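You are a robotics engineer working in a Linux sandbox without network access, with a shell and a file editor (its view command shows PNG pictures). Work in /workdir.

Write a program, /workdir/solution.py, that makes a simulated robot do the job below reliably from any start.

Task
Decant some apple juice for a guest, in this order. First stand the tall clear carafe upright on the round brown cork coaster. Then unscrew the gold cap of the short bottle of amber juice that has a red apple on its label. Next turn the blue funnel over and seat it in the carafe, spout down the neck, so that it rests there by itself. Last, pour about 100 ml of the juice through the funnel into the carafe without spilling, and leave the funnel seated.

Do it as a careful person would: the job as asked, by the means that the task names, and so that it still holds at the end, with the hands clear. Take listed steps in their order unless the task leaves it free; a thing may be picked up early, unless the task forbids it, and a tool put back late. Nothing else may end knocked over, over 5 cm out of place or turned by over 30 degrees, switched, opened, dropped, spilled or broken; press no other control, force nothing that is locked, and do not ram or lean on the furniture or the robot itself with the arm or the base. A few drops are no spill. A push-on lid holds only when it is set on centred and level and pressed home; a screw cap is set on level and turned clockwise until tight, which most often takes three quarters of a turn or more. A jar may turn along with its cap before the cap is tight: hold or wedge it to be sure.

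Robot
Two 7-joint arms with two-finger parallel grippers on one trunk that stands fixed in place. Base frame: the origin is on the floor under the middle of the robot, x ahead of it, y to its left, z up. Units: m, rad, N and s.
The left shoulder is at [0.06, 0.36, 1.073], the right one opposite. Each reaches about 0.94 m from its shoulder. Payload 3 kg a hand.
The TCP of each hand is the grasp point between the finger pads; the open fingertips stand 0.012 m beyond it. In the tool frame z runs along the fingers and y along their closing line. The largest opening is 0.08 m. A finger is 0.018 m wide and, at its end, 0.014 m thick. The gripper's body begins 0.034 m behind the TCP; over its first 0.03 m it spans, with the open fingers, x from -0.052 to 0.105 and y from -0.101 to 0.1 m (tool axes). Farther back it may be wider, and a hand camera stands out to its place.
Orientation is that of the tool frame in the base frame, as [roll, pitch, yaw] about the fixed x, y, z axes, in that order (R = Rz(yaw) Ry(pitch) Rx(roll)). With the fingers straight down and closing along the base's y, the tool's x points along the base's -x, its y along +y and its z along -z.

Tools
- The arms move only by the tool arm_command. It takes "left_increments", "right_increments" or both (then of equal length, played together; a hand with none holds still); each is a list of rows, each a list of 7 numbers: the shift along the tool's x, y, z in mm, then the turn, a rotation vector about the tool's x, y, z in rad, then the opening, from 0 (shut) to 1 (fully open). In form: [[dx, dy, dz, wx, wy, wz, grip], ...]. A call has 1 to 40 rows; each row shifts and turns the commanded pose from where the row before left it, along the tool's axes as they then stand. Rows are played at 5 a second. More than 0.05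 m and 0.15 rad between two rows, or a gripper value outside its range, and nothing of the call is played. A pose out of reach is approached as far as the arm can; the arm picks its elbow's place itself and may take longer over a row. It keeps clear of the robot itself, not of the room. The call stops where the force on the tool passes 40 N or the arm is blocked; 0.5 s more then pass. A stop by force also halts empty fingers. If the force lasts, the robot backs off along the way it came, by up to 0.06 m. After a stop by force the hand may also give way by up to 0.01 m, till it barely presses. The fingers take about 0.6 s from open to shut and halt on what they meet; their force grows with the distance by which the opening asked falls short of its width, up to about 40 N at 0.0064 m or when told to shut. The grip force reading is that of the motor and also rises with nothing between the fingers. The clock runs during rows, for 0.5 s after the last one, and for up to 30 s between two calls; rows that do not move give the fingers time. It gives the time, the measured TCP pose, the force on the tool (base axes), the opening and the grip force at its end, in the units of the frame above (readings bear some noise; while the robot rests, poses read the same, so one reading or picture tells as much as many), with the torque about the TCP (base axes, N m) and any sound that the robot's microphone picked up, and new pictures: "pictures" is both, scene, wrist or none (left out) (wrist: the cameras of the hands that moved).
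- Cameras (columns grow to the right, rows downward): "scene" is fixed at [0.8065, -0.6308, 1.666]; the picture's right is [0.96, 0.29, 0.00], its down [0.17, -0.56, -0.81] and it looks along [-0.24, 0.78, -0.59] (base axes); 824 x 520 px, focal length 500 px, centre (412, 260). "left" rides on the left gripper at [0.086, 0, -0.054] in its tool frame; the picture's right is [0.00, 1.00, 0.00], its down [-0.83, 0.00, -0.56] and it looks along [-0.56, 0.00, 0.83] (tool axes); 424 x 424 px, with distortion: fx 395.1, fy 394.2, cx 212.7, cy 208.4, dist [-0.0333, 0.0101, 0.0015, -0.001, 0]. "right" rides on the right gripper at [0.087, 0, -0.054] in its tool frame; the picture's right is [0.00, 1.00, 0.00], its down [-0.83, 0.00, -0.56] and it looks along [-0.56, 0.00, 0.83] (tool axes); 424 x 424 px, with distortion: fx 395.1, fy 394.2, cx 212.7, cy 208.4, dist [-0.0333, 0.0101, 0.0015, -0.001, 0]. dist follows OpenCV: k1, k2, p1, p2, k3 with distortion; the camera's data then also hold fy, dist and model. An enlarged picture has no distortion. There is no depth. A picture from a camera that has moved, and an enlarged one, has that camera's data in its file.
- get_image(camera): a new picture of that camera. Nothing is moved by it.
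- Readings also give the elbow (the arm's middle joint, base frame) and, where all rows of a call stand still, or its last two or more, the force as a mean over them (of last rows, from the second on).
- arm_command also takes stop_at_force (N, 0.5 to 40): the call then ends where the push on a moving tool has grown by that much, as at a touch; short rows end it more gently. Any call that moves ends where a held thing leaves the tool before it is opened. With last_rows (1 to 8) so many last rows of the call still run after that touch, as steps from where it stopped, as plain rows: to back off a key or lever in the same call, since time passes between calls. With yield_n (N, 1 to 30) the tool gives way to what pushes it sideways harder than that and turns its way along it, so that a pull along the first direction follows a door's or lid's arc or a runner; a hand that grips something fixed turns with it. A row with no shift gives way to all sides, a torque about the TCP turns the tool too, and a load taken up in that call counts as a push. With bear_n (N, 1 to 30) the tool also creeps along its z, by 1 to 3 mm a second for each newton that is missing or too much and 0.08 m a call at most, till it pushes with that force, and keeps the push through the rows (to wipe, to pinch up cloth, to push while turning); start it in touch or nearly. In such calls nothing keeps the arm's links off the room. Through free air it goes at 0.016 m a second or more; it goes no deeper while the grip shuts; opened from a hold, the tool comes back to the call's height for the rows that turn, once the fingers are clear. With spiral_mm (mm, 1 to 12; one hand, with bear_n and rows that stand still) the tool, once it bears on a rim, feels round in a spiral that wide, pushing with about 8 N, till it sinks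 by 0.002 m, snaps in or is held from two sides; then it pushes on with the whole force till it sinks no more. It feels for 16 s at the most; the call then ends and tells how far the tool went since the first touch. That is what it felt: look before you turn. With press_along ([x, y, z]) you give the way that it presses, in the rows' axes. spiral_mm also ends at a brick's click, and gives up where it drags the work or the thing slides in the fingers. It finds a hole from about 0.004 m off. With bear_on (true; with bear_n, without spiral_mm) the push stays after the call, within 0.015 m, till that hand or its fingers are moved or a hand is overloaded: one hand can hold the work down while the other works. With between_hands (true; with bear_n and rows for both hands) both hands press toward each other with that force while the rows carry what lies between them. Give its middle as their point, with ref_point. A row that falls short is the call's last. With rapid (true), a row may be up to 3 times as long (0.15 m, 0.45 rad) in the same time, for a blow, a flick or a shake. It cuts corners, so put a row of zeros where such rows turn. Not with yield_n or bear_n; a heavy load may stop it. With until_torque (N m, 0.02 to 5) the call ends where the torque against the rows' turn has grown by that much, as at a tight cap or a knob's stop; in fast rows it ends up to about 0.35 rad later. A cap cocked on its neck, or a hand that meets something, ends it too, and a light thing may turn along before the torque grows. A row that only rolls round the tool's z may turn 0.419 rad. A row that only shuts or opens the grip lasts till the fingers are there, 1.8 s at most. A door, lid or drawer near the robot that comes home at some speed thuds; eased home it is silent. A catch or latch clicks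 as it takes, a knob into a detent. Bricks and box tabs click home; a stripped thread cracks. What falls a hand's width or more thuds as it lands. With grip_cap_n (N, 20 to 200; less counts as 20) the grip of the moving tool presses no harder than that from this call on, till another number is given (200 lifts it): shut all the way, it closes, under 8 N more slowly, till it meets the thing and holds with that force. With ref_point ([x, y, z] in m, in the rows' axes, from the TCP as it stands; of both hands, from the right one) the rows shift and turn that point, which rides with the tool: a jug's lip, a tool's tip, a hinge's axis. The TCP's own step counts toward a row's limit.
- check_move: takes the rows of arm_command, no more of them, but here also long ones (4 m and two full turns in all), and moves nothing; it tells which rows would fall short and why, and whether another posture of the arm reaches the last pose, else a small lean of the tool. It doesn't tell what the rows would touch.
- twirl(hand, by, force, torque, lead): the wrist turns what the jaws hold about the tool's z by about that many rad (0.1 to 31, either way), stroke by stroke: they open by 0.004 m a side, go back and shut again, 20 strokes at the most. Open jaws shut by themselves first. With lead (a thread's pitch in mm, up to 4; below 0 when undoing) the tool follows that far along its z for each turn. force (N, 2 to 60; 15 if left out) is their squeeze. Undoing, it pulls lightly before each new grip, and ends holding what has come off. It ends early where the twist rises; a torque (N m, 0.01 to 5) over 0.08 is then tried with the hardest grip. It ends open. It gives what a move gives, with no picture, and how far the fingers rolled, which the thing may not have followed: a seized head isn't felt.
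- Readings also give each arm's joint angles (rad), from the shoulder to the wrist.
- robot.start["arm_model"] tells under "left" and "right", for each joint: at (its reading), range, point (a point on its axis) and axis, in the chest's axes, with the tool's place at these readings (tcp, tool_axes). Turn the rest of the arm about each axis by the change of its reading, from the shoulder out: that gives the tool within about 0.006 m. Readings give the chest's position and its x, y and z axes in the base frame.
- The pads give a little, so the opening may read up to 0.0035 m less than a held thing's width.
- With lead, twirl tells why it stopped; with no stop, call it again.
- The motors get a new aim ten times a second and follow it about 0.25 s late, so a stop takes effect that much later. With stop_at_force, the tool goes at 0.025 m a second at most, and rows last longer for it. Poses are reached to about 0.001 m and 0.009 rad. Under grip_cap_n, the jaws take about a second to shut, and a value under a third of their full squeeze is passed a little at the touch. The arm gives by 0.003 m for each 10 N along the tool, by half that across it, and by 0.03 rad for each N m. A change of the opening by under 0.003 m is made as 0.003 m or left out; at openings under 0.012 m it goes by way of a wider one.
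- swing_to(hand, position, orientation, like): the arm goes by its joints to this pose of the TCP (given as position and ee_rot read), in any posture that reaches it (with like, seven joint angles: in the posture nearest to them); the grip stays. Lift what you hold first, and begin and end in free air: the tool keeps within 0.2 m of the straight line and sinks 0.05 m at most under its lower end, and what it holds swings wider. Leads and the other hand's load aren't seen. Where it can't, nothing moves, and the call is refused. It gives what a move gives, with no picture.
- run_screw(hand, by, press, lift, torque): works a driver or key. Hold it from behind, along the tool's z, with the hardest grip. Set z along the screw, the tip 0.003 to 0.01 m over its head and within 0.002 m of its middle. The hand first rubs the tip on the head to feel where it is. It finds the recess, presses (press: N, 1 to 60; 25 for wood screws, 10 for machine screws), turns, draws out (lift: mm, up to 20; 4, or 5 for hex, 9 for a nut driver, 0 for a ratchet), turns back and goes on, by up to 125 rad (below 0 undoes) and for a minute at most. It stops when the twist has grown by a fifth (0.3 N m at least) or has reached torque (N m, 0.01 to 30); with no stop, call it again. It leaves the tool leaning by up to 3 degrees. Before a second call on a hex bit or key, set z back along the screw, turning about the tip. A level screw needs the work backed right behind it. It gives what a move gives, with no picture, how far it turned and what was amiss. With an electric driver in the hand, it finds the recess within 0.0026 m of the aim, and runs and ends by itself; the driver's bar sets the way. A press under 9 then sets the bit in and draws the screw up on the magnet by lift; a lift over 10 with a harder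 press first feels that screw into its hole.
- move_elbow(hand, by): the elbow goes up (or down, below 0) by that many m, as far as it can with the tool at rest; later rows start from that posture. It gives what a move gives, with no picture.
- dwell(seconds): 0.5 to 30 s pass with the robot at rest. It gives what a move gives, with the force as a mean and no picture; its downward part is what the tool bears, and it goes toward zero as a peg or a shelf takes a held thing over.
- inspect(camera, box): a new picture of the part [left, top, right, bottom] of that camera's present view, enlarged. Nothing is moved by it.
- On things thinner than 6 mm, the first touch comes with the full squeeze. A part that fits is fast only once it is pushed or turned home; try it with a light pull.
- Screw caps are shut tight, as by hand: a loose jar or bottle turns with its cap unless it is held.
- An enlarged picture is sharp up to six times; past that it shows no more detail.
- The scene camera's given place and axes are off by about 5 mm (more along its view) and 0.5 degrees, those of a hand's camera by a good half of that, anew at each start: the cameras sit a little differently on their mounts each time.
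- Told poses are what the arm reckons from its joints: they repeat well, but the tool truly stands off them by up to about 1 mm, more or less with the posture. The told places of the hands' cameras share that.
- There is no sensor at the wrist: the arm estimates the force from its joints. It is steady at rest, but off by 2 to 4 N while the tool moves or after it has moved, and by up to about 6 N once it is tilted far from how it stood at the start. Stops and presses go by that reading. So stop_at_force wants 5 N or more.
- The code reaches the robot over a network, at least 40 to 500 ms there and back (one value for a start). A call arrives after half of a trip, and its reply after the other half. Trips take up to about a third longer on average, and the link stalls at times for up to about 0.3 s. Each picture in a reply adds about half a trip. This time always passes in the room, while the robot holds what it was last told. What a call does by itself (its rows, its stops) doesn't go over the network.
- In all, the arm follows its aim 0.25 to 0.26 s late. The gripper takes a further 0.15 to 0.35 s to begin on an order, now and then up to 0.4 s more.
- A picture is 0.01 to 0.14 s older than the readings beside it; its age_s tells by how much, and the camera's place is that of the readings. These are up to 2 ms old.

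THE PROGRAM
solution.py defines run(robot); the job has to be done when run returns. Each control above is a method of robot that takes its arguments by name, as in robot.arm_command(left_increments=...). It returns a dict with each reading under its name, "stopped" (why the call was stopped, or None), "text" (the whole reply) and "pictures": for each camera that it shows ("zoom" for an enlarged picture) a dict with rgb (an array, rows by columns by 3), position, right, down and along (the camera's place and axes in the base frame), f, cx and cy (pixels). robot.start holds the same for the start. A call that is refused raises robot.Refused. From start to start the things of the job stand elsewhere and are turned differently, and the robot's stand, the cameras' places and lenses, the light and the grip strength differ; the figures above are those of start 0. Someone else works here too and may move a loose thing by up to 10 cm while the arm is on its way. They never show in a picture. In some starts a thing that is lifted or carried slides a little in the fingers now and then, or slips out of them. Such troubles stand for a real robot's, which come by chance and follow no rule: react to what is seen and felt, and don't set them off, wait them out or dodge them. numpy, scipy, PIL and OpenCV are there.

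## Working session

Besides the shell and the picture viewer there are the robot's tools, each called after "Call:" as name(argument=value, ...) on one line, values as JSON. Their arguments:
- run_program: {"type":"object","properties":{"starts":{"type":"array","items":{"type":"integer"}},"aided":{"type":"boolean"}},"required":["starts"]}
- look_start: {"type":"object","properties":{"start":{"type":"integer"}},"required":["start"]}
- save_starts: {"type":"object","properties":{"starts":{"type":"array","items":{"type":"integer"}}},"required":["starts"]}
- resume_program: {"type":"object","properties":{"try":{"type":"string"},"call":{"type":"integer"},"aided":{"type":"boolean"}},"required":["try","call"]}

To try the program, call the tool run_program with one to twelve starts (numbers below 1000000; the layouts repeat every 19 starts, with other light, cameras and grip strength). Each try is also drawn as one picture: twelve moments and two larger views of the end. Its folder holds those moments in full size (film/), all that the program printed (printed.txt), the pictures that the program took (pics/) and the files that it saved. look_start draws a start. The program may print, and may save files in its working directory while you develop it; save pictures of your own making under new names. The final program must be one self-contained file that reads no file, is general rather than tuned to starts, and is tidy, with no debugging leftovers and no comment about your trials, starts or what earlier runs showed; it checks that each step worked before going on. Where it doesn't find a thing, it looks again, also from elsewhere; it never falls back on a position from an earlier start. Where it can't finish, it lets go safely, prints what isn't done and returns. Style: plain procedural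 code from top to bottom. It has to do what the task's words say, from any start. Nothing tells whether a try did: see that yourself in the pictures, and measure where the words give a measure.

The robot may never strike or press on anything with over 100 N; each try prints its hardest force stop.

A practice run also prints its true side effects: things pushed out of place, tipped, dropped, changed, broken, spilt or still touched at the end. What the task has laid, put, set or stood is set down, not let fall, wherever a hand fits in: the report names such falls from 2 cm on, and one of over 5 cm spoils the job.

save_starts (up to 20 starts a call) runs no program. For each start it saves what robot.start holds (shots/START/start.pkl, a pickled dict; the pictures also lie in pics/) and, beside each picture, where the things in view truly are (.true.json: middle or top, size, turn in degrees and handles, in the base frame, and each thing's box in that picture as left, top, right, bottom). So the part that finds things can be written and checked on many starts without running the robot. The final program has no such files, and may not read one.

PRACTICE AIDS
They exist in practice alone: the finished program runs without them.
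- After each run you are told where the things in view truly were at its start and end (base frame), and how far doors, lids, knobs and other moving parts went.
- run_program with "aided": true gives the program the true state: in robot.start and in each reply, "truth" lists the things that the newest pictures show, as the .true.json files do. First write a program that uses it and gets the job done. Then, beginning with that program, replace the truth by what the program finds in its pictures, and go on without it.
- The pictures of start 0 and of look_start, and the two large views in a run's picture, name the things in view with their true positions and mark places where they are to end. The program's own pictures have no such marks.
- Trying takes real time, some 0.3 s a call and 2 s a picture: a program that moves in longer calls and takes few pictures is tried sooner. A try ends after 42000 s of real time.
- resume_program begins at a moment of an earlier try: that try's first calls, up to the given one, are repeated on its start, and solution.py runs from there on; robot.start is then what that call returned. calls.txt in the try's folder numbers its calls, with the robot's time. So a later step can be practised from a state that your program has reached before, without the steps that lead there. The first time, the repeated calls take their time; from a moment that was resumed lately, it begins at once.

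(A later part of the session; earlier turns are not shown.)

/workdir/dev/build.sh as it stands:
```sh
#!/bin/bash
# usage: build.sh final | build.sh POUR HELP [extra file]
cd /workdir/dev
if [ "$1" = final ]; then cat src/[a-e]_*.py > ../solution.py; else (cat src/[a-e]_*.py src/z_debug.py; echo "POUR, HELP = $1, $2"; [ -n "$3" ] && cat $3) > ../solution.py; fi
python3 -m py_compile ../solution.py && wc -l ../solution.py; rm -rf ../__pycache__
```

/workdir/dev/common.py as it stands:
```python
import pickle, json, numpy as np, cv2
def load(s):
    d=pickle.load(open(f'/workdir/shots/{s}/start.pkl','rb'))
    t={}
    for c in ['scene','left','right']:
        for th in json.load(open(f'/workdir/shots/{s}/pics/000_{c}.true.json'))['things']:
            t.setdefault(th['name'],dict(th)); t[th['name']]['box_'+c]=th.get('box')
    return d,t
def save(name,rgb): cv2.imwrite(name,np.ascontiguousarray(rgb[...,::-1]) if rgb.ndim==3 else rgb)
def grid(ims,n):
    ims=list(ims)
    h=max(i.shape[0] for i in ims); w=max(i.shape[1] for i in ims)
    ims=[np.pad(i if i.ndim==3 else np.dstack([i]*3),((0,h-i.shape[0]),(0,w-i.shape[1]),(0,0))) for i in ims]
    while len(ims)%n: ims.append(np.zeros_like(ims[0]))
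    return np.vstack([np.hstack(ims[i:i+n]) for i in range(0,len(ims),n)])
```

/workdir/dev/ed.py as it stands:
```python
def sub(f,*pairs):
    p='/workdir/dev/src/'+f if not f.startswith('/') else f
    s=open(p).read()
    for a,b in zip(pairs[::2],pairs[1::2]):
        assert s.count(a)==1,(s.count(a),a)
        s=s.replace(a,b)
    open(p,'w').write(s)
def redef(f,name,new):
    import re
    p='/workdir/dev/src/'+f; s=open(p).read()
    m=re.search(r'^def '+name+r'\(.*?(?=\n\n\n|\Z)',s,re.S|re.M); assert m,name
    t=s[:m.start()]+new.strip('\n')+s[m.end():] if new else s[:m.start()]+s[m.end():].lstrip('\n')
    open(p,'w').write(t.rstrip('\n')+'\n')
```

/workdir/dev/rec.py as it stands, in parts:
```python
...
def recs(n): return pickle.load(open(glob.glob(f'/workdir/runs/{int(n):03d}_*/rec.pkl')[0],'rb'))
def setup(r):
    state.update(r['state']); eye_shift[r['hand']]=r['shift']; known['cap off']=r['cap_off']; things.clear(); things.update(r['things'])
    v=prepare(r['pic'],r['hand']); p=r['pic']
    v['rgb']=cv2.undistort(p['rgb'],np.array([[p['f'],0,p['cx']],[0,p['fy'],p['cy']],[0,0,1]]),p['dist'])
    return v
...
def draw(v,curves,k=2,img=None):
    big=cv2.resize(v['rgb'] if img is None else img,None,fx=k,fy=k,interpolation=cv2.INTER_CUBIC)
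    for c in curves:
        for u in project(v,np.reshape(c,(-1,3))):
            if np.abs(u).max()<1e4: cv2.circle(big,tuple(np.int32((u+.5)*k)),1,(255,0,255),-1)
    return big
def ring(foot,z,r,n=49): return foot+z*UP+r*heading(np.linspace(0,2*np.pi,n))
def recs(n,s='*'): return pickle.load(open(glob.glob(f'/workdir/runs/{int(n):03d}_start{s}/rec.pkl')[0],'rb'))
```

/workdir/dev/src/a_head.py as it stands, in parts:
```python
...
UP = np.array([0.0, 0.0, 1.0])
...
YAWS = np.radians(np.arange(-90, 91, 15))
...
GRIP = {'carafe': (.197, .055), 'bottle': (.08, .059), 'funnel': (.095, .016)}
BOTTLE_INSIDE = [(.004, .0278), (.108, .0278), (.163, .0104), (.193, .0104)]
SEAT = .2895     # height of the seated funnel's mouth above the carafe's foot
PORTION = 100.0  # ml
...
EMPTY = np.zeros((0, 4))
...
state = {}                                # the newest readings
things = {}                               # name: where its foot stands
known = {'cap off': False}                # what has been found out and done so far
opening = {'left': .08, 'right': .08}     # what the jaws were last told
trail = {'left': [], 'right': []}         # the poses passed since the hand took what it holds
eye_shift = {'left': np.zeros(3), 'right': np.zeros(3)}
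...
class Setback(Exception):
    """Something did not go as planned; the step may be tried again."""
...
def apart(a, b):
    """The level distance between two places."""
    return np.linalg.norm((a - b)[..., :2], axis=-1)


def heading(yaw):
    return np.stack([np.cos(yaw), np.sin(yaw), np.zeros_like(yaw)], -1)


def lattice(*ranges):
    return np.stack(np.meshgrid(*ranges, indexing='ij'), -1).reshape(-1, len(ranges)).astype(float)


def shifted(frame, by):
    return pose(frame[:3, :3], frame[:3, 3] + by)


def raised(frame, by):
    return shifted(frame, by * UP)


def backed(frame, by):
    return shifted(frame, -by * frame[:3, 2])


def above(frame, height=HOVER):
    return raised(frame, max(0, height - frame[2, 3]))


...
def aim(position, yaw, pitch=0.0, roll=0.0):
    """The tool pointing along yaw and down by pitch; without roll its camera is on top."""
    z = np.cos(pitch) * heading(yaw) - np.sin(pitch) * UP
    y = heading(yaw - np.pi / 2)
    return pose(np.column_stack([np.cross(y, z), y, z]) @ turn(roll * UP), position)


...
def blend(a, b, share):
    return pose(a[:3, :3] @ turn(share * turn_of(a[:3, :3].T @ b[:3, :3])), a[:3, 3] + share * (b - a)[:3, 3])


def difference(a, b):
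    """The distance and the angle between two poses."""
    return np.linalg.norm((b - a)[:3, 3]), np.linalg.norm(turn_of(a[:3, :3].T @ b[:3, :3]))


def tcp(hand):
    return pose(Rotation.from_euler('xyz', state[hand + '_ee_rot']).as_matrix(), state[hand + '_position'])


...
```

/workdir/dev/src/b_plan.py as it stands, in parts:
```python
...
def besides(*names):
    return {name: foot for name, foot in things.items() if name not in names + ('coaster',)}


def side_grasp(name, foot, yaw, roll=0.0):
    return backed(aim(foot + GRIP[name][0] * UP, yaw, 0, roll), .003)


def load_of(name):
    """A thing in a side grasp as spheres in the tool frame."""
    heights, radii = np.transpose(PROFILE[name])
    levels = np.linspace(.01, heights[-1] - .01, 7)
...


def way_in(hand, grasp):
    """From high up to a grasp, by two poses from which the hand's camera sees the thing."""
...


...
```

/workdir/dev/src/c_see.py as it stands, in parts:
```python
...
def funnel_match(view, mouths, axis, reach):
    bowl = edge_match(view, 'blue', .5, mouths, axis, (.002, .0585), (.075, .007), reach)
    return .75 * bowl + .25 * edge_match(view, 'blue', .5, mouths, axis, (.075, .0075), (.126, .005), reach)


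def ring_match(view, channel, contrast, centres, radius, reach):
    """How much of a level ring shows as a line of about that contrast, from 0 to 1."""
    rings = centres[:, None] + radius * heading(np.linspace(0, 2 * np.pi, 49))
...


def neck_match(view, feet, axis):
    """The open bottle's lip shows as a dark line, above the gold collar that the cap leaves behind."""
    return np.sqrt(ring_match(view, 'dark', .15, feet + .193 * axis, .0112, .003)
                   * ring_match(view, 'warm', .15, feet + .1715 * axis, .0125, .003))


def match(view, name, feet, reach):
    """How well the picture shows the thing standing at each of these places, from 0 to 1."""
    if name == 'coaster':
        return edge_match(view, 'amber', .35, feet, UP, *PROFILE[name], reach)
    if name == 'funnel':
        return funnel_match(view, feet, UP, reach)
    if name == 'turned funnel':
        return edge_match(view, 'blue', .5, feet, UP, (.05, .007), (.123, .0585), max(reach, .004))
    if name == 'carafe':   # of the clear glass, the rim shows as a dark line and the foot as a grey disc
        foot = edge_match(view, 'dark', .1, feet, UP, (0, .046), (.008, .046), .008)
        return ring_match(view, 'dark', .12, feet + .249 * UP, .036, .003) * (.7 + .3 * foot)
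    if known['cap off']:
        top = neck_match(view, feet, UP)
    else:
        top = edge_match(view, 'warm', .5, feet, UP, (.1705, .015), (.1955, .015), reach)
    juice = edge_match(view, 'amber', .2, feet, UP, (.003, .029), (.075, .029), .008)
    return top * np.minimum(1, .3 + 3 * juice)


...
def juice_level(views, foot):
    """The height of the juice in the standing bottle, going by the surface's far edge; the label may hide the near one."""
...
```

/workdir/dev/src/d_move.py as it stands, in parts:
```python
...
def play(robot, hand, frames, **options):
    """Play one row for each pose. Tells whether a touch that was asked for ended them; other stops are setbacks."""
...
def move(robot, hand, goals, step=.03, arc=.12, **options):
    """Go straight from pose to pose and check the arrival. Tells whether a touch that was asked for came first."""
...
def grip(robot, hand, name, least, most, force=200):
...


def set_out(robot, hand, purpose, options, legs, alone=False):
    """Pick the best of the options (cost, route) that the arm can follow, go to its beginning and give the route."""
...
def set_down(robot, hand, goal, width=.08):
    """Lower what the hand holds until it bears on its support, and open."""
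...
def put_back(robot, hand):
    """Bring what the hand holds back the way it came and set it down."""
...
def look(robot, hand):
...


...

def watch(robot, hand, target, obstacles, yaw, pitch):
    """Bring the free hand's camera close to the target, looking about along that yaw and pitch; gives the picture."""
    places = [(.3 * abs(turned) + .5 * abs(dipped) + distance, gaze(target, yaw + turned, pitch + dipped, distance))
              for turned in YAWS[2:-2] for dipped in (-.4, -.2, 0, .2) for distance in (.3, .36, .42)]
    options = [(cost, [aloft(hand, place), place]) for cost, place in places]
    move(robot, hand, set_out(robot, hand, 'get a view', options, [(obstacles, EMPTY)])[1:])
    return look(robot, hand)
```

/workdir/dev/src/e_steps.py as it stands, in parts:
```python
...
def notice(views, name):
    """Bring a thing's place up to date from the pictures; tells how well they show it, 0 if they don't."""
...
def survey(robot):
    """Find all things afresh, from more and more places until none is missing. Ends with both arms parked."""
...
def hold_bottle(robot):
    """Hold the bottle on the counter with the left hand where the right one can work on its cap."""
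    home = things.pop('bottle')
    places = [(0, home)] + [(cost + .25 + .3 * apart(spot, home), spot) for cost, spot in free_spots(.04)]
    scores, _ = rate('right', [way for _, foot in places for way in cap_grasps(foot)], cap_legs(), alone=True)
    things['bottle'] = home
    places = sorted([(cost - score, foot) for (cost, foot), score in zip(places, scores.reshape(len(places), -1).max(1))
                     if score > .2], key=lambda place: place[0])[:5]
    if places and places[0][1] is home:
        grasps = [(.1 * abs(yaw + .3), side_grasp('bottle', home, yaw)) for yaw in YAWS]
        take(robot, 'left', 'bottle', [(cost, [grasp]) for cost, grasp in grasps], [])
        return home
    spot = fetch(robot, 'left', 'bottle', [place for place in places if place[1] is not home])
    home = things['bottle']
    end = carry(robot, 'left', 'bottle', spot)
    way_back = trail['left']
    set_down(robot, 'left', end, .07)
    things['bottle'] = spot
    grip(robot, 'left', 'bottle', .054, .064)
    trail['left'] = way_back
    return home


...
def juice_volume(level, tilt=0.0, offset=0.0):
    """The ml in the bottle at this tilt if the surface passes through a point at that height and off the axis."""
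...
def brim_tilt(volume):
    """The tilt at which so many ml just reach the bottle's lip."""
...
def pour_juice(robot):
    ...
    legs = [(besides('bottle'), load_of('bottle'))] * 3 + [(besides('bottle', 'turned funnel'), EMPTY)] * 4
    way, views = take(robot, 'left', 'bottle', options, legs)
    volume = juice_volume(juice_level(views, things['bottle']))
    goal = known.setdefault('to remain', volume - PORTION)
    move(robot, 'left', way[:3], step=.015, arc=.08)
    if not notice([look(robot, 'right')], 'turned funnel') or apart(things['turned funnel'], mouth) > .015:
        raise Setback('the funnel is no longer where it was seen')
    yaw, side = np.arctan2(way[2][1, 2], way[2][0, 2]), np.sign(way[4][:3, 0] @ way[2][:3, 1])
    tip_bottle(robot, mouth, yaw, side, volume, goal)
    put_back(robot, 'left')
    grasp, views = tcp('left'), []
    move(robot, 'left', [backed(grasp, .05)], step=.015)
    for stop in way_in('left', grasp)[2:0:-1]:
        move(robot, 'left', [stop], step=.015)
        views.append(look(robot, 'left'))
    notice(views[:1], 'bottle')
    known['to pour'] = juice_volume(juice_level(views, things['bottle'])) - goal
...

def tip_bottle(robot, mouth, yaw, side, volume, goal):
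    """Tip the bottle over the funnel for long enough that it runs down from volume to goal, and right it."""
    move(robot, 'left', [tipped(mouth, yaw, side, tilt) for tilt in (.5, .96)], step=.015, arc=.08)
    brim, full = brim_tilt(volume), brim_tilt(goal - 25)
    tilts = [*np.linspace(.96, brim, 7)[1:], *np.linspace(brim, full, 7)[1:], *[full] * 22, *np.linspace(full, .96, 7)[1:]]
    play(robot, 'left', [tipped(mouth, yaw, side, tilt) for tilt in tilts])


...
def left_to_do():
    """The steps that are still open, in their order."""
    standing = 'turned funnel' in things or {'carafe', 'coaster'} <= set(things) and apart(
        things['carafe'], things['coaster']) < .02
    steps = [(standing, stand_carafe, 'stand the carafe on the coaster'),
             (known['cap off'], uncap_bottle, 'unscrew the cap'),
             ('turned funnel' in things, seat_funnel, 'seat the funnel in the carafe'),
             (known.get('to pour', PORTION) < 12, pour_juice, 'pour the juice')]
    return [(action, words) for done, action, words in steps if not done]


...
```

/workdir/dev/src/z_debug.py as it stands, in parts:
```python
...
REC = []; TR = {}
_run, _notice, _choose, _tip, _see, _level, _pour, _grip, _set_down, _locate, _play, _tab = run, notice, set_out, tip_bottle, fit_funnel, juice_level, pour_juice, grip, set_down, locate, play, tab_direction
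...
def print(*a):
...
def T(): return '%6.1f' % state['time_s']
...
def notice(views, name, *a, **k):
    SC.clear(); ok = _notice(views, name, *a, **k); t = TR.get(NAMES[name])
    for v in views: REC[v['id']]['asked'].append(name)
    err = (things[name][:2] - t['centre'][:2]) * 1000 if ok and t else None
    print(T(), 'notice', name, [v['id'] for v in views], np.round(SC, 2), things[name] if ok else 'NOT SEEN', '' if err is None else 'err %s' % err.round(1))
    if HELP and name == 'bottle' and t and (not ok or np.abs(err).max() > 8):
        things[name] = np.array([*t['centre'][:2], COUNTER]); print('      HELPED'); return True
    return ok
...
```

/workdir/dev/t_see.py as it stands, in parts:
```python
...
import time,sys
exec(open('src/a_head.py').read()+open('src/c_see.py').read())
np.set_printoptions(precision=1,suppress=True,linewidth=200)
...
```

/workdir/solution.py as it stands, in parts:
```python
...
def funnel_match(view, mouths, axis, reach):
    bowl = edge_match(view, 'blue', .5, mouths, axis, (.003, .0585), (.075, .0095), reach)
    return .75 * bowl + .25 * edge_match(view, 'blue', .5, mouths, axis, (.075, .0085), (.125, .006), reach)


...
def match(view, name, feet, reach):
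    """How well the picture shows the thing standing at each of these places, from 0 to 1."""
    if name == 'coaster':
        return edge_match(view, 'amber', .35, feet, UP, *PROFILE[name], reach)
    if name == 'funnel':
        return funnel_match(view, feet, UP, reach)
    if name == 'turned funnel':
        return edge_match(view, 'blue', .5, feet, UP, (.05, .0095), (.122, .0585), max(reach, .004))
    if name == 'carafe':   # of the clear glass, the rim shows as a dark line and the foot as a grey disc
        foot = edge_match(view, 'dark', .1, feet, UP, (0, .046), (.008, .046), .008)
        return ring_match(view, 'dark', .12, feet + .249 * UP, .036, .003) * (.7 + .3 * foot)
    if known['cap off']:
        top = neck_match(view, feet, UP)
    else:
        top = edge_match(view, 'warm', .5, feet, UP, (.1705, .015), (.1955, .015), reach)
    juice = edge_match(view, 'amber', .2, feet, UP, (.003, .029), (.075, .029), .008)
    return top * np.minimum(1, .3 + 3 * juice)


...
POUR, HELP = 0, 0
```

View /workdir/dev/m.png

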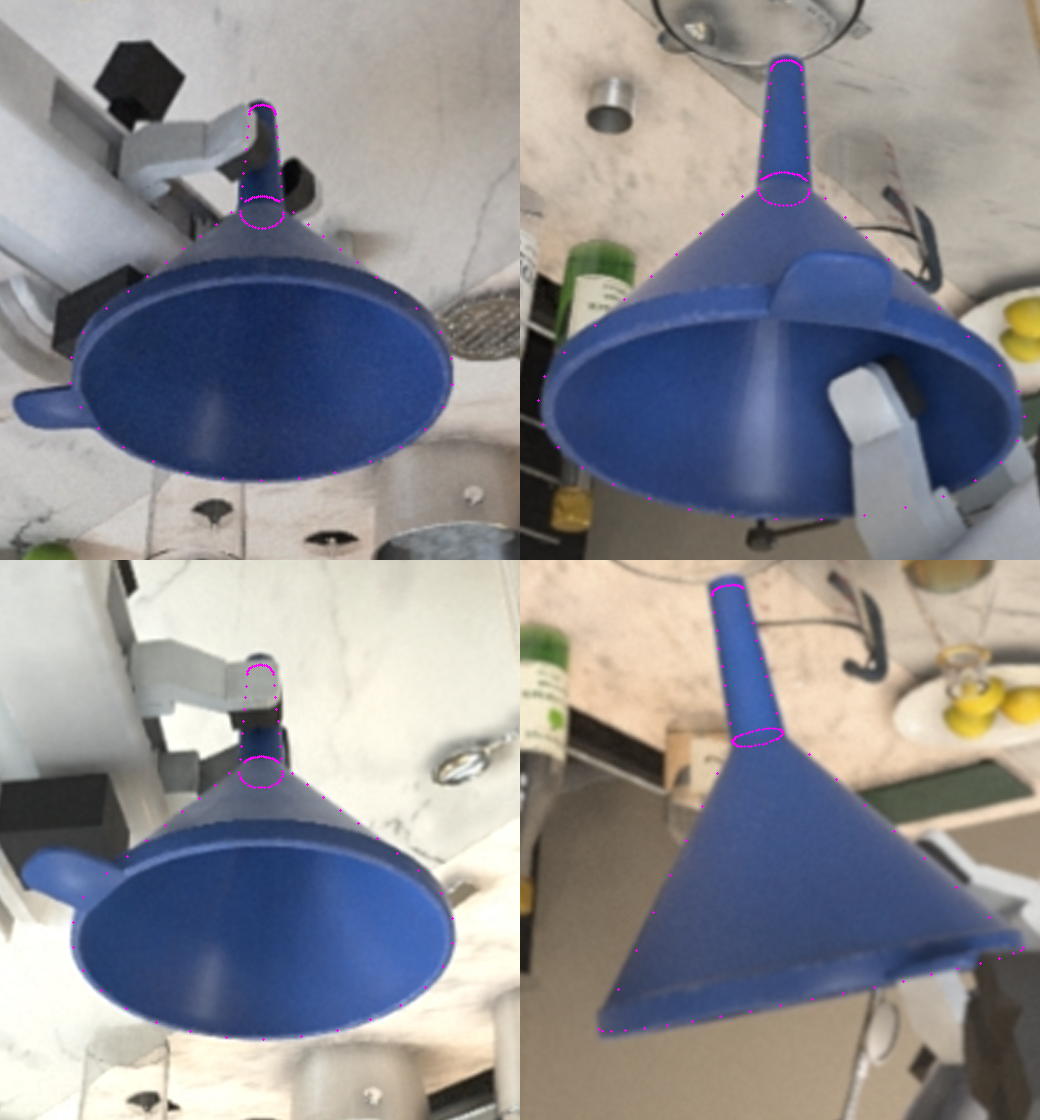

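```bash
cd /workdir/dev && python3 - <<'E'
from ed import *
sub('c_see.py',"(.003, .0585), (.075, .0095), reach)","(.002, .0585), (.075, .007), reach)","(.075, .0085), (.125, .006), reach)","(.075, .0075), (.126, .005), reach)","(.05, .0095), (.122, .0585)","(.05, .007), (.123, .0585)")
E
grep -n -E "^ *(10[5-9]|11[0-9]|12[0-9]|13[0-3])\b" ../runs/015_start9/calls.txt | cut -c1-110
cat > r3.py <<'E'
def _run(robot):
    state.update(robot.start)
    known['cap off'] = True
    known['edge'] = EDGE; eye_shift.update(SHIFT)
    survey(robot)
    pour_juice(robot)
    survey(robot)
E
tail -1 ../runs/015_start2/log.txt; python3 -c "
from rec import *
for s in (9,2):
    R=recs(15,s); print(s,[(r['hand'],r['shift'].round(4).tolist()) for r in R[:2]])"; grep -n "swing_to" ../runs/015_start2/calls.txt | tail -4 | cut -c1-80; cat r1.py | head -20
```

```text
105:105 256.4 s arm_command
106:106 256.9 s check_move
107:107 258.6 s arm_command
108:108 260.6 s arm_command
109:109 260.6 s get_image
110:110 262.5 s check_move
111:111 265.1 s arm_command
112:112 266.9 s arm_command
113:113 268.4 s arm_command
114:114 268.5 s check_move
115:115 270.1 s arm_command
116:116 272.4 s arm_command
117:117 274.5 s swing_to
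118:118 274.6 s check_move
119:119 275.4 s arm_command
120:120 277.1 s arm_command
121:121 279.1 s swing_to
122:122 279.1 s get_image
123:123 279.2 s get_image
124:124 286.0 s check_move
125:125 290.9 s arm_command
126:126 294.1 s arm_command
127:127 294.2 s get_image
128:128 296.9 s arm_command
129:129 296.9 s get_image
130:130 300.9 s arm_command
131:131 302.4 s arm_command
132:132 307.4 s arm_command
133:133 307.5 s get_image
 367.6 end; real 462 s edge 0.578 {'left': array([0.002, 0.001, 0.002]), 'right': array([-0.001,  0.003,  0.003])}
9 [('left', [-0.0012, -0.0012, -0.0018]), ('right', [0.0012, -0.0006, -0.003])]
2 [('left', [0.0016, 0.001, 0.0022]), ('right', [-0.001, 0.003, 0.0026])]
100:100 275.3 s swing_to
114:114 300.1 s swing_to
118:118 305.4 s swing_to
143:143 367.6 s swing_to
from common import *
from base import *
np.set_printoptions(precision=2,suppress=True,linewidth=160)
d,t=load(0); state.update(d)
rng=np.random.default_rng(0)
def sols(hand,T):
    lo,hi=np.array(d['arm_model'][hand]['range']).T
    Q,e=solve(hand,T,rng.uniform(lo,hi,(200,7)),120,0.3)
    Q=Q[e<1e-3]; _,P,A=chain(hand,Q)
    seen=[]
    for q,p,a in zip(Q,P,A):
        if all(np.abs(q-s).max()>0.5 for s in seen):
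            seen.append(q); print('  ',q,'marg %.2f'%np.minimum(q-lo,hi-q).min(),'elbow',p[3],'W',p[5],'a6',a[5])
print('carafe R'); sols('right',aim([.645,-.03,1.115],0.5))
print('carafe R'); sols('right',aim([.645,-.03,1.115],1.0))
print('bottle L'); sols('left',aim([.795,.304,1.0],-0.1))
print('bottle L'); sols('left',aim([.795,.304,1.0],-0.7))
print('bottle L'); sols('left',aim([.58,.377,1.0],0))
print('bottle L'); sols('left',aim([.58,.377,1.0],-0.7))
```

```bash
cd /workdir/dev && cat > mkres.py <<'E'
# usage: mkres.py RUN START BODY -> res.py
from rec import *
R=recs(sys.argv[1],sys.argv[2]); s=R[0]['state']
import json,re
conv=lambda o: json.dumps(o,default=lambda a:np.asarray(a).tolist())
edge=re.findall(r'edge ([\d.]+)',open(glob.glob(f'/workdir/runs/{int(sys.argv[1]):03d}_start{sys.argv[2]}/log.txt')[0]).read())[-1]
open('res.py','w').write(f"""
def _run(robot):
    state['arm_model'] = {conv(s['arm_model'])}
    state.update(robot.start); known['edge'] = {edge}
    eye_shift.update({{k: np.array(v) for k, v in {conv({r['hand']:r['shift'] for r in R[:2]})}.items()}})
    {sys.argv[3]}
""")
E
python3 mkres.py 15 9 "known['cap off'] = True; survey(robot); pour_juice(robot); survey(robot)" && ./build.sh 1 0 res.py
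```

```text
1152 ../solution.py
```

Call:
resume_program(try="015_start9", call=121, aided=true)

```text
start 9: the program crashed; ended at 279 s after 0 calls; force stops 0; side effects: none; picture: runs/016_start9/film.png
truly, at the start (base frame, m): carafe middle [0.595, -0.08, 1.045], turned -90.0 degrees; coaster middle [0.738, -0.042, 0.923], turned -42.0 degrees; apple juice bottle middle [0.697, 0.244, 1.016], turned -51.0 degrees; funnel middle [0.715, -0.21, 0.982], turned -90.0 degrees; apple juice bottle cap middle [0.697, 0.244, 1.106], turned -51.0 degrees
truly, at the end (base frame, m): carafe middle [0.737, -0.038, 1.051], turned -110.0 degrees; coaster middle [0.738, -0.042, 0.923], turned -42.0 degrees; apple juice bottle middle [0.698, 0.247, 1.017], turned -51.0 degrees; funnel middle [0.727, -0.049, 1.155], turned -135.0 degrees
], [0.3002, -0.0506, -0.9526], [0.3008, 0.9527, 0.0442], [-0.8858, 0.2962, -0.3572], [0.3176, 0.9482, -0.0012], [0.0008, 0.0009, 1.0]], "slides": [false, false, false, false, false, false, false], "tcp": [0.4341, 0.215, 0.3329], "tool_axes": [[-1.0, 0.0028, 0.0008], [0.0028, 1.0, -0.0009], [-0.0008, -0.0009, -1.0]]}, "right": {"at": [0.30212, -0.22096, 0.12985, 1.50029, 0.02967, 1.86035, 0.43755], "range": [[-2.86234, 2.86234], [-1.72788, 1.72788], [-2.86234, 2.86234], [0.10472, 3.03687], [-2.86234, 2.86234], [-0.57596, 3.12414], [-3.64774, 2.07694]], "point": [[0.06, -0.36, 0.0], [0.06, -0.36, 0.0], [-0.0061, -0.3806, 0.3083], [0.0669, -0.3466, 0.3262], [0.3779, -0.1985, 0.5149], [0.3779, -0.1985, 0.5149], [0.4576, -0.1612, 0.4079]], "axis": [[0.0, 0.0, 1.0], [-0.2976, 0.9547, 0.0], [-0.2092, -0.0652, 0.9757], [-0.4158, 0.909, -0.0284], [0.8681, 0.406, 0.2855], [-0.4237, 0.9058, 0.0001], [-0.0001, 0.0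, -1.0]], "slides": [false, false, false, false, false, false, false], "tcp": [0.4576, -0.1612, 0.3079], "tool_axes": [[-1.0, 0.0, 0.0001], [0.0, 1.0, 0.0], [-0.0001, 0.0, -1.0]]}}
                                                                                                                                                                                                                                                                                                                                                                                                                                                                                                                                                                                                                                                        ^^^^^
NameError: name 'false' is not defined. Did you mean: 'False'?

During handling of the above exception, another exception occurred:

Traceback (most recent call last):
  File "solution.py", line 1145, in run
    pickle.dump(REC, open('rec.pkl', 'wb')); print(T(), 'end; real %.0f s' % (time.time() - t0), 'edge %.3f' % known['edge'], eye_shift)
                                                   ~^^
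  File "solution.py", line 1084, in T
    def T(): return '%6.1f' % state['time_s']
                              ~~~~~^^^^^^^^^^
KeyError: 'time_s'
```

```bash
cd /workdir/dev && sed -i "s/^conv=lambda o: json.dumps(o,default=lambda a:np.asarray(a).tolist())/conv=lambda o: repr(json.loads(json.dumps(o,default=lambda a:np.asarray(a).tolist())))/" mkres.py && python3 mkres.py 15 9 "known['cap off'] = True; survey(robot); pour_juice(robot); survey(robot)" && ./build.sh 1 0 res.py
```

```text
1152 ../solution.py
```

Call:
resume_program(try="015_start9", call=121, aided=true)

```text
start 9: the program ran to its end; ended at 344 s after 27 calls; force stops 0; side effects: none; picture: runs/017_start9/film.png
truly, at the start (base frame, m): carafe middle [0.595, -0.08, 1.045], turned -90.0 degrees; coaster middle [0.738, -0.042, 0.923], turned -42.0 degrees; apple juice bottle middle [0.697, 0.244, 1.016], turned -51.0 degrees; funnel middle [0.715, -0.21, 0.982], turned -90.0 degrees; apple juice bottle cap middle [0.697, 0.244, 1.106], turned -51.0 degrees
truly, at the end (base frame, m): carafe middle [0.737, -0.038, 1.051], turned -110.0 degrees; coaster middle [0.738, -0.042, 0.923], turned -42.0 degrees; apple juice bottle middle [0.698, 0.247, 1.016], turned -51.0 degrees; funnel middle [0.727, -0.049, 1.155], turned -135.0 degrees
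```

```bash
cd /workdir/dev; grep -E "level|pour|>>|end" ../runs/017_start9/log.txt | cut -c1-200; cat > t9.py <<'E'
from rec import *
R=recs(sys.argv[1],sys.argv[2]); ims=[]
for i,r in enumerate(R):
    a=[x for x in r['asked'] if x[0]=='level']
    if a:
        v=setup(r); l=juice_level([v],a[0][1]); ims.append(draw(v,[ring(a[0][1],l,.0278,25)],k=1))
d=glob.glob(f'/workdir/runs/{int(sys.argv[1]):03d}_start{sys.argv[2]}')[0]
ims+=[draw(setup(r),[],k=1) for r in R[-2:]]
save('m.png',grid(ims,3))
E
python3 t9.py 17 9; ls ../runs/017_start9 ../runs/017_start9/film
```

```text
 301.9 level [2, 3] 0.0840 [0.0845, 0.084] 194 ml
 329.3   >> left stopped in row 14 (left hand): the force on the tool changed by as muc [] to go [-0.7 -0.4 -8.1] at [0.696 0.247 1.   ] F [0.7, 1.2, 0.8] w 0.0588
 336.0 level [5, 6] 0.0465 [0.0475, 0.0465] 103 ml
 340.8 to pour 8.951932507826925
 343.8 end; real 704 s edge 0.534 {'left': array([-0.001, -0.001, -0.002]), 'right': array([ 0.001, -0.001, -0.003])}
../runs/017_start9:
calls.txt
film
film.png
log.txt
pics
printed.txt
rec.pkl
solution.py

../runs/017_start9/film:
00_277s.png
01_277s.png
02_294s.png
03_294s.png
04_294s.png
05_310s.png
06_310s.png
07_329s.png
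08_329s.png
09_329s.png
10_344s.png
11_344s.png
```

View /workdir/dev/m.png

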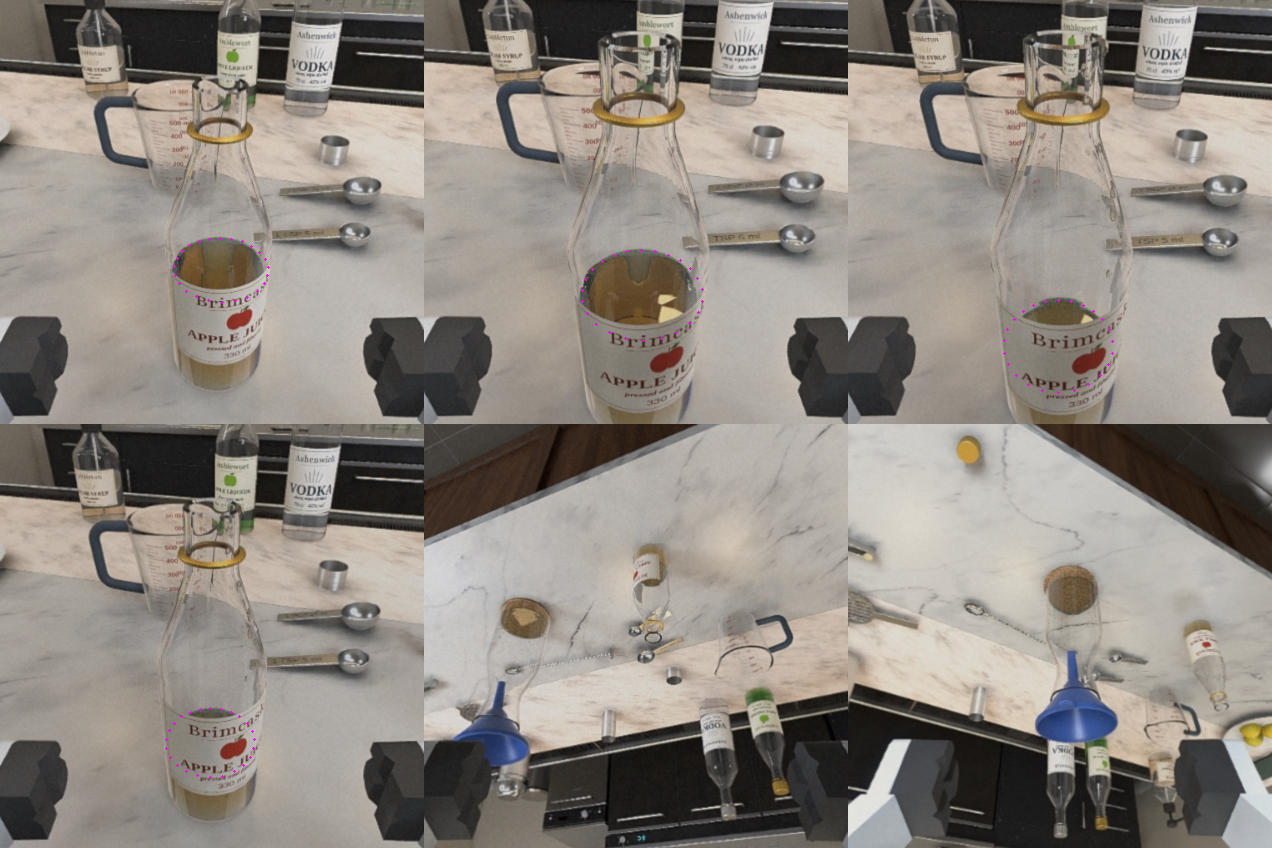

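```bash
cd /workdir/dev && python3 - <<'E'
from ed import *
sub('d_move.py',"def watch(robot, hand, target, obstacles, yaw, pitch):","def watch(robot, hand, target, obstacles, yaw, pitch, nearest=.3):","for distance in (.3, .36, .42)]","for distance in nearest + np.array([0, .06, .12])]")
redef('e_steps.py','take','''
def close_in(robot, hand, name, way):
    """Go along a way that ends in a side grasp, aiming by sight at each pose before it, and grip. Gives the pictures."""
    planned, views = things[name], []
    for stop in way[:-1]:
        move(robot, hand, [shifted(stop, things[name] - planned)])
        views.append(look(robot, hand))
        if not notice(views[-1:], name) or apart(things[name], planned) > .025:
            raise Setback(f'the {name} is no longer where it was seen')
    grasp = shifted(way[-1], things[name] - planned)
    move(robot, hand, [backed(grasp, .05), grasp], step=.015)
    grip(robot, hand, name, GRIP[name][1] - .005, GRIP[name][1] + .005)
    return views


def take(robot, hand, name, options, legs):
    """Grip a thing from the side, by the best of the options (cost, poses from the grasp on).

    Gives the poses after the grasp and the pictures taken on the way in."""
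    opening[hand] = .08
    route = set_out(robot, hand, 'take the ' + name, [(cost, way_in(hand, way[0]) + way[1:]) for cost, way in options],
                    [(besides(), EMPTY)] + [(besides(name), EMPTY)] * 2 + legs)
    return route[4:], close_in(robot, hand, name, route[1:4])
''')
sub('e_steps.py',"""    set_down(robot, 'left', end, .07)
    things['bottle'] = spot
    grip(robot, 'left', 'bottle', .054, .064)
    trail['left'] = way_back
""","""    set_down(robot, 'left', end)
    things['bottle'] = spot
    move(robot, 'left', [backed(tcp('left'), .05)], step=.015)
    close_in(robot, 'left', 'bottle', way_in('left', end)[2:])   # it may have shifted in the first grip
    trail['left'] = way_back + trail['left']
""",
"""    standing = 'turned funnel' in things or {'carafe', 'coaster'} <= set(things) and apart(
        things['carafe'], things['coaster']) < .02
""","""    standing = 'turned funnel' in things or {'carafe', 'coaster'} <= set(things) and apart(
        things['carafe'], things['coaster']) < (.02 if known['cap off'] else .013)
""")
redef('e_steps.py','tipped','''
def tipped(mouth, yaw, side, tilt, lip=LIP):
    """The left tool's pose that tips the bottle so far to that side, with its lip coming over the funnel's mouth."""
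    tool = aim(np.zeros(3), yaw, 0, side * tilt)
    short = np.interp(tilt, [0, .5, .96], [.19, .11, .015])
    over = mouth + (.034 + .06 * np.cos(tilt)) * UP - short * side * heading(yaw - np.pi / 2)
    return shifted(tool, over - tool[:3, :3] @ lip)
''')
redef('e_steps.py','tip_bottle','')
redef('e_steps.py','pour_juice','''
def pour_options(mouth):
    """Options (cost, poses from the grasp on) to lift the bottle to the funnel and tip it."""
    for yaw in YAWS:
        grasp = side_grasp('bottle', things['bottle'], yaw)
        for pouring, side in lattice(YAWS[np.abs(YAWS - yaw) < 1.4], (-1, 1)):
            tipping = [tipped(mouth, pouring, side, tilt) for tilt in (0, .5, .96, 1.3, 1.62)]
            lifted = above(grasp, tipping[0][2, 3])
            for near in (0, .08, .16):
                halfway = shifted(blend(lifted, tipping[0], .5), [-near, 0, 0])
                cost = .05 * (abs(yaw) + abs(pouring)) + near + .5 * difference(lifted, tipping[0])[0]
                yield cost, [grasp, lifted, halfway] + tipping


def lip_in_hand(view):
    """Where the held bottle's lip is in the left tool's frame; it may have slid along the pads."""
    tool, lips = tcp('left'), LIP + lattice(np.arange(-.045, .012, .0007), [0], np.arange(-.025, .025, .0007))
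    score = neck_match(view, lips @ tool[:3, :3].T + tool[:3, 3])
    if score.max() < .25:
        raise Setback('the bottle is not where it should be in the hand')
    return lips[score.argmax()]


def tip_bottle(robot, tool_at, volume, goal):
    """Tip the bottle over the funnel for long enough that it runs down from volume to goal, and right it."""
    move(robot, 'left', [tool_at(tilt) for tilt in (0, .5, .96)], step=.015, arc=.08)
    brim, full = brim_tilt(volume), brim_tilt(goal - 36)
    tilts = [*np.linspace(.96, brim, 7)[1:], *np.linspace(brim, full, 7)[1:], *[full] * 22, *np.linspace(full, .96, 7)[1:]]
    play(robot, 'left', [tool_at(tilt) for tilt in tilts])


def juice_left(robot):
    """Draw the open left hand back from the bottle and read the ml in it."""
    grasp, views = side_grasp('bottle', things['bottle'], np.arctan2(*tcp('left')[1::-1, 2])), []
    move(robot, 'left', [backed(tcp('left'), .07)], step=.015)
    for height in (.055, .1):
        move(robot, 'left', [raised(backed(grasp, .07), height)], step=.015)
        views.append(look(robot, 'left'))
    notice(views[:1], 'bottle')
    move(robot, 'left', way_in('left', grasp)[:1])
    return juice_volume(juice_level(views, things['bottle']))


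def pour_juice(robot):
    """The left hand pours; the right one's camera watches the funnel and the bottle's lip."""
    view = watch(robot, 'right', things['turned funnel'] + .2 * UP, besides(), 1.05, .5, .42)
    if not notice([view], 'turned funnel'):
        raise Setback('the funnel is no longer where it was seen')
    mouth = things['turned funnel'] + .125 * UP
    legs = [(besides('bottle'), load_of('bottle'))] * 3 + [(besides('bottle', 'turned funnel'), EMPTY)] * 4
    way, views = take(robot, 'left', 'bottle', list(pour_options(mouth)), legs)
    volume = juice_volume(juice_level(views, things['bottle']))
    goal = known.setdefault('to remain', volume - PORTION)
    move(robot, 'left', way[:3], step=.015, arc=.08)
    view = look(robot, 'right')
    if not notice([view], 'turned funnel') or apart(things['turned funnel'], mouth) > .01:
        raise Setback('the funnel is no longer where it was seen')
    yaw, side, lip = np.arctan2(*way[2][1::-1, 2]), np.sign(way[4][:3, 0] @ way[2][:3, 1]), lip_in_hand(view)
    tip_bottle(robot, lambda tilt: tipped(mouth, yaw, side, tilt, lip), volume, goal)
    put_back(robot, 'left')
    known['to pour'] = juice_left(robot) - goal
''')
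redef('c_see.py','neck_match','''
def neck_match(view, lips):
    """The open bottle's lip shows as a dark line, above the gold collar that the cap leaves behind."""
    return np.sqrt(ring_match(view, 'dark', .15, lips, .0112, .003)
                   * ring_match(view, 'warm', .15, lips - .0215 * UP, .0125, .003))
''')
sub('c_see.py',"neck_match(view, feet, UP)","neck_match(view, feet + .193 * UP)")
sub('a_head.py',"SEAT = .2895","LIP = np.array([.113, 0, .003])   # the middle of the gripped bottle's lip in the tool frame\nSEAT = .2895")
redef('z_debug.py','tip_bottle','') if 0 else None
sub('z_debug.py',"""def tip_bottle(robot, mouth, yaw, side, volume, goal):
    if POUR: return _tip(robot, mouth, yaw, side, volume, goal)
    move(robot, 'left', [tipped(mouth, yaw, side, tilt) for tilt in (.5, .96)], step=.015, arc=.08); look(robot, 'right')
""","""def tip_bottle(robot, tool_at, volume, goal):
    if POUR: return _tip(robot, tool_at, volume, goal)
    move(robot, 'left', [tool_at(tilt) for tilt in (0, .5, .96)], step=.015, arc=.08); look(robot, 'right')
_lip = lip_in_hand
def lip_in_hand(view):
    REC[view['id']]['asked'].append('lip'); t = TR.get('apple juice bottle')
    if t: print(T(), 'true lip', (np.linalg.inv(tcp('left')) @ [*(np.array(t['centre']) + .0965 * UP), 1])[:3], t['tilt'])
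    try: r = _lip(view)
    except Setback:
        print(T(), 'LIP NOT SEEN')
        if not HELP: raise
        r = LIP
    print(T(), 'lip', view['id'], r, neck_match(view, (tcp('left') @ [*r, 1])[None, :3])); return r
""","if HELP and name == 'bottle'","if HELP > 1 and name == 'bottle'")
E
cat mock.py mall.sh; ./build.sh 0 1
```

```text
"""Kinematic mock: checks that plans exist on all layouts (optionally with things moved)."""
import sys,time,glob
from common import *
SRC=''.join(open(f).read() for f in sorted(glob.glob('/workdir/dev/src/[a-e]_*.py')))
SRC=SRC.replace('        scores[which[i]], ways','        MARG[which[i]]=(margins[i].round(2).tolist(),arrived[lead[i]].round(2).tolist()); scores[which[i]], ways')+'\nMARG={}\n'
def trial(s,seed=None,verbose=False):
    g={}; exec(compile(SRC,'sol','exec'),g)
    d,t=load(s); R=g['Rotation']; UP=g['UP']; state=g['state']; things=g['things']
    T={k:np.array([*t[n]['centre'][:2],.92]) for k,n in dict(carafe='carafe',coaster='coaster',bottle='apple juice bottle',funnel='funnel').items()}
    T['funnel'][1]+=.01; edge=T['carafe'][0]-.06; log=[]
    if seed is not None:
        rng=np.random.default_rng(seed*100+s); n=rng.choice(list(T))
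        while True:
            a=rng.uniform(0,7); p=T[n]+rng.uniform(.05,.1)*np.array([np.cos(a),np.sin(a),0]); r=g['PROFILE'][n][0][1]
            if edge+r<p[0]<edge+.29-r and all(np.linalg.norm(p-T[k])>r+g['PROFILE'][k][0][1]+.025 for k in T if k!=n): break
        T[n]=p; log.append(f'[{n}->{p[:2].round(2)}]')
    class Robot:
        class Refused(Exception): pass
        start=d
        q={h:np.array(d[h+'_joint angles']) for h in ('left','right')}
        def rep(s,h,stopped=None):
            M=g['chain'](h,s.q[h][None])[0][0]
            return {h+'_position':M[:3,3],h+'_ee_rot':R.from_matrix(M[:3,:3]).as_euler('xyz'),h+'_joint angles':s.q[h].copy(),'stopped':stopped}
        def get_image(s,camera): return {'pictures':{camera:None}}
        def swing_to(s,hand,position,orientation,like):
            Q=np.linspace(s.q[hand],like,30); C,r=g['spheres'](hand,Q); (O,),Or=g['spheres'](g['OTHER'][hand],s.q[g['OTHER'][hand]][None])
            gap=g['room'](C,r,g['besides']()).min(); o=(np.linalg.norm(C[:,:,None]-O,axis=3)-Or-r[:,None]).min()
            if gap<.05 or o<.03: log.append(f'!swing {hand} gap {gap:.2f} other {o:.2f}')
            s.q[hand]=g['solve'](hand,g['pose'](R.from_euler('xyz',orientation).as_matrix(),position)[None],np.array(like)[None],20)[0][0]; return s.rep(hand)
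        def check_move(s,**k): return {'text':'every row is in reach'}
        def twirl(s,hand,**k): s.q[hand][6]=-3.08; return s.rep(hand,'it has come off')
        def arm_command(s,**k):
            h='left' if 'left_increments' in k else 'right'; M=g['tcp'](h)
            for r in k[h+'_increments']:
                assert np.linalg.norm(r[:3])<=50 and np.linalg.norm(r[3:6])<=.15,r
                M=M@g['pose'](g['turn'](r[3:6]),np.array(r[:3])/1000); s.q[h]=g['solve'](h,M[None],s.q[h][None],3)[0][0]
            return s.rep(h)
    def notice(views,name):
        if name=='turned funnel': return name in things
        if name=='funnel' and 'turned funnel' in things: return False
        things.setdefault(name,T[name]); return True
    def grip(robot,hand,*a,**k): g['opening'][hand]=0; g['trail'][hand]=[g['tcp'](hand)]
    choose=g['set_out']; rate=g['rate']; last={}
    def rate2(*a,**k):
        r=rate(*a,**k); last['r']=r; return r
    def choose2(robot,hand,purpose,options,*a,**k):
        last['p']=purpose; t0=time.time(); route=choose(robot,hand,purpose,options,*a,**k)
        i=[o[1] is route for o in options].index(True); sc=last['r'][0]
        if verbose: print(f'   {hand} {purpose}: n={len(options)} ok={(sc>.7).sum()} score={sc[i]:.2f} cost={options[i][0]:.2f} {time.time()-t0:.1f}s', [(*f[:3,3].round(2).tolist(),int(np.degrees(np.arctan2(f[1,2],f[0,2])))) for f in route[-6::2]])
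        if 'look over' in purpose and np.abs(robot.q[hand][[2,4]]).max()>.6: log.append(f'park {robot.q[hand].round(1)}')
        if 'carry' in purpose: log.append(f'{purpose[10:13]} {np.linalg.norm((route[5]-route[0])[:3,3]):.2f} c{options[i][0]:.2f}')
        if sc[i]<.7: log.append(f'{hand[0]}:{purpose}/{len(route)}={sc[i]:.2f} '+["joint","room","low","other","miss","jump"][np.argmin(g["MARG"][i][0])]+(str(g["MARG"][i]) if verbose else ""))
        return route
    levels=[.098,.057]
    g.update(notice=notice,grip=grip,look=lambda *a:None,prepare=lambda *a:None,calibrate=lambda *a:np.zeros(3),counter_edge=lambda v:edge,set_out=choose2,rate=rate2,
        see_funnel=lambda v,m,a:(m,a),juice_level=lambda *a:levels.pop(0) if len(levels)>1 else levels[0],print=lambda *a:log.append('** '+' '.join(map(str,a))+' after '+last['p']+str([g['joints'](h).round(1) for h in ('left','right')])))
    fs=g['free_spots']
    def free(r): g['known']['views']=[]; return [(0,p) for _,p in fs(r)]
    g['free_spots']=free
    def tab(v,m,a):
        M=g['tcp']('right')@np.linalg.inv(g['trail']['right'][0]); return M[:3,:3]@[0,-1,0]
    g['tab_direction']=tab
    def let_go(robot,hand,n=[0],f=g['let_go']):
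        n[0]+=1
        if n[0]>4: raise StopIteration
        f(robot,hand)
    g['let_go']=let_go
    t0=time.time()
    try: g['run'](Robot())
    except StopIteration: log.append('FAILED')
    print(s,seed,'%.0fs'%(time.time()-t0),' | '.join(log),flush=True)
import warnings; warnings.simplefilter('ignore')
if __name__=='__main__':
    for s in eval(sys.argv[1]): trial(s,eval(sys.argv[2]) if len(sys.argv)>2 else None,len(sys.argv)>3)
export OMP_NUM_THREADS=1 OPENBLAS_NUM_THREADS=1; cd /workdir/dev
(timeout 570 python3 mock.py "range(0,10)" $1 > o1.txt 2>&1 & timeout 570 python3 mock.py "range(10,19)" $1 > o2.txt 2>&1; wait); cat o1.txt o2.txt | sed 's/array//g' | cut -c1-380
1184 ../solution.py
```

```bash
cd /workdir/dev && grep -c "lip_in_hand" src/e_steps.py && sed -i "s/see_funnel=lambda v,m,a:(m,a),/see_funnel=lambda v,m,a:(m,a),lip_in_hand=lambda v:g['LIP'],/" mock.py && ./mall.sh
```

```text
2bash: ./mall.sh: Permission denied
```

```bash
cd /workdir/dev && bash mall.sh
```

```text
0 None 18s car 0.14 c0.04 | bot 0.53 c0.59
1 None 20s r:take the carafe/11=0.26 room | car 0.21 c0.27 | r:carry the carafe/8=0.28 room | bot 0.09 c0.04
2 None 18s car 0.19 c0.05 | bot 0.28 c0.04
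3 None 19s car 0.18 c0.04 | bot 0.55 c0.56
4 None 19s car 0.21 c0.04 | bot 0.49 c0.19
5 None 18s car 0.14 c0.04 | bot 0.42 c0.64
6 None 20s car 0.20 c0.04 | bot 0.40 c0.04
7 None 21s car 0.19 c0.04 | bot 0.42 c0.04
8 None 21s car 0.18 c0.05 | bot 0.10 c0.05
9 None 18s car 0.15 c0.06 | bot 0.18 c0.05
10 None 19s car 0.32 c0.07 | l:take the bottle/11=0.68 room | bot 0.45 c0.63
11 None 19s car 0.20 c0.04 | bot 0.47 c0.63
12 None 16s car 0.20 c0.08
13 None 20s car 0.17 c0.05 | bot 0.13 c0.05
14 None 20s car 0.17 c0.04 | bot 0.12 c0.05
15 None 20s car 0.18 c0.05 | bot 0.36 c0.04
16 None 19s car 0.19 c0.04 | bot 0.38 c0.29
17 None 19s car 0.22 c0.10 | bot 0.34 c0.10
18 None 22s car 0.16 c0.04 | bot 0.21 c0.06
```

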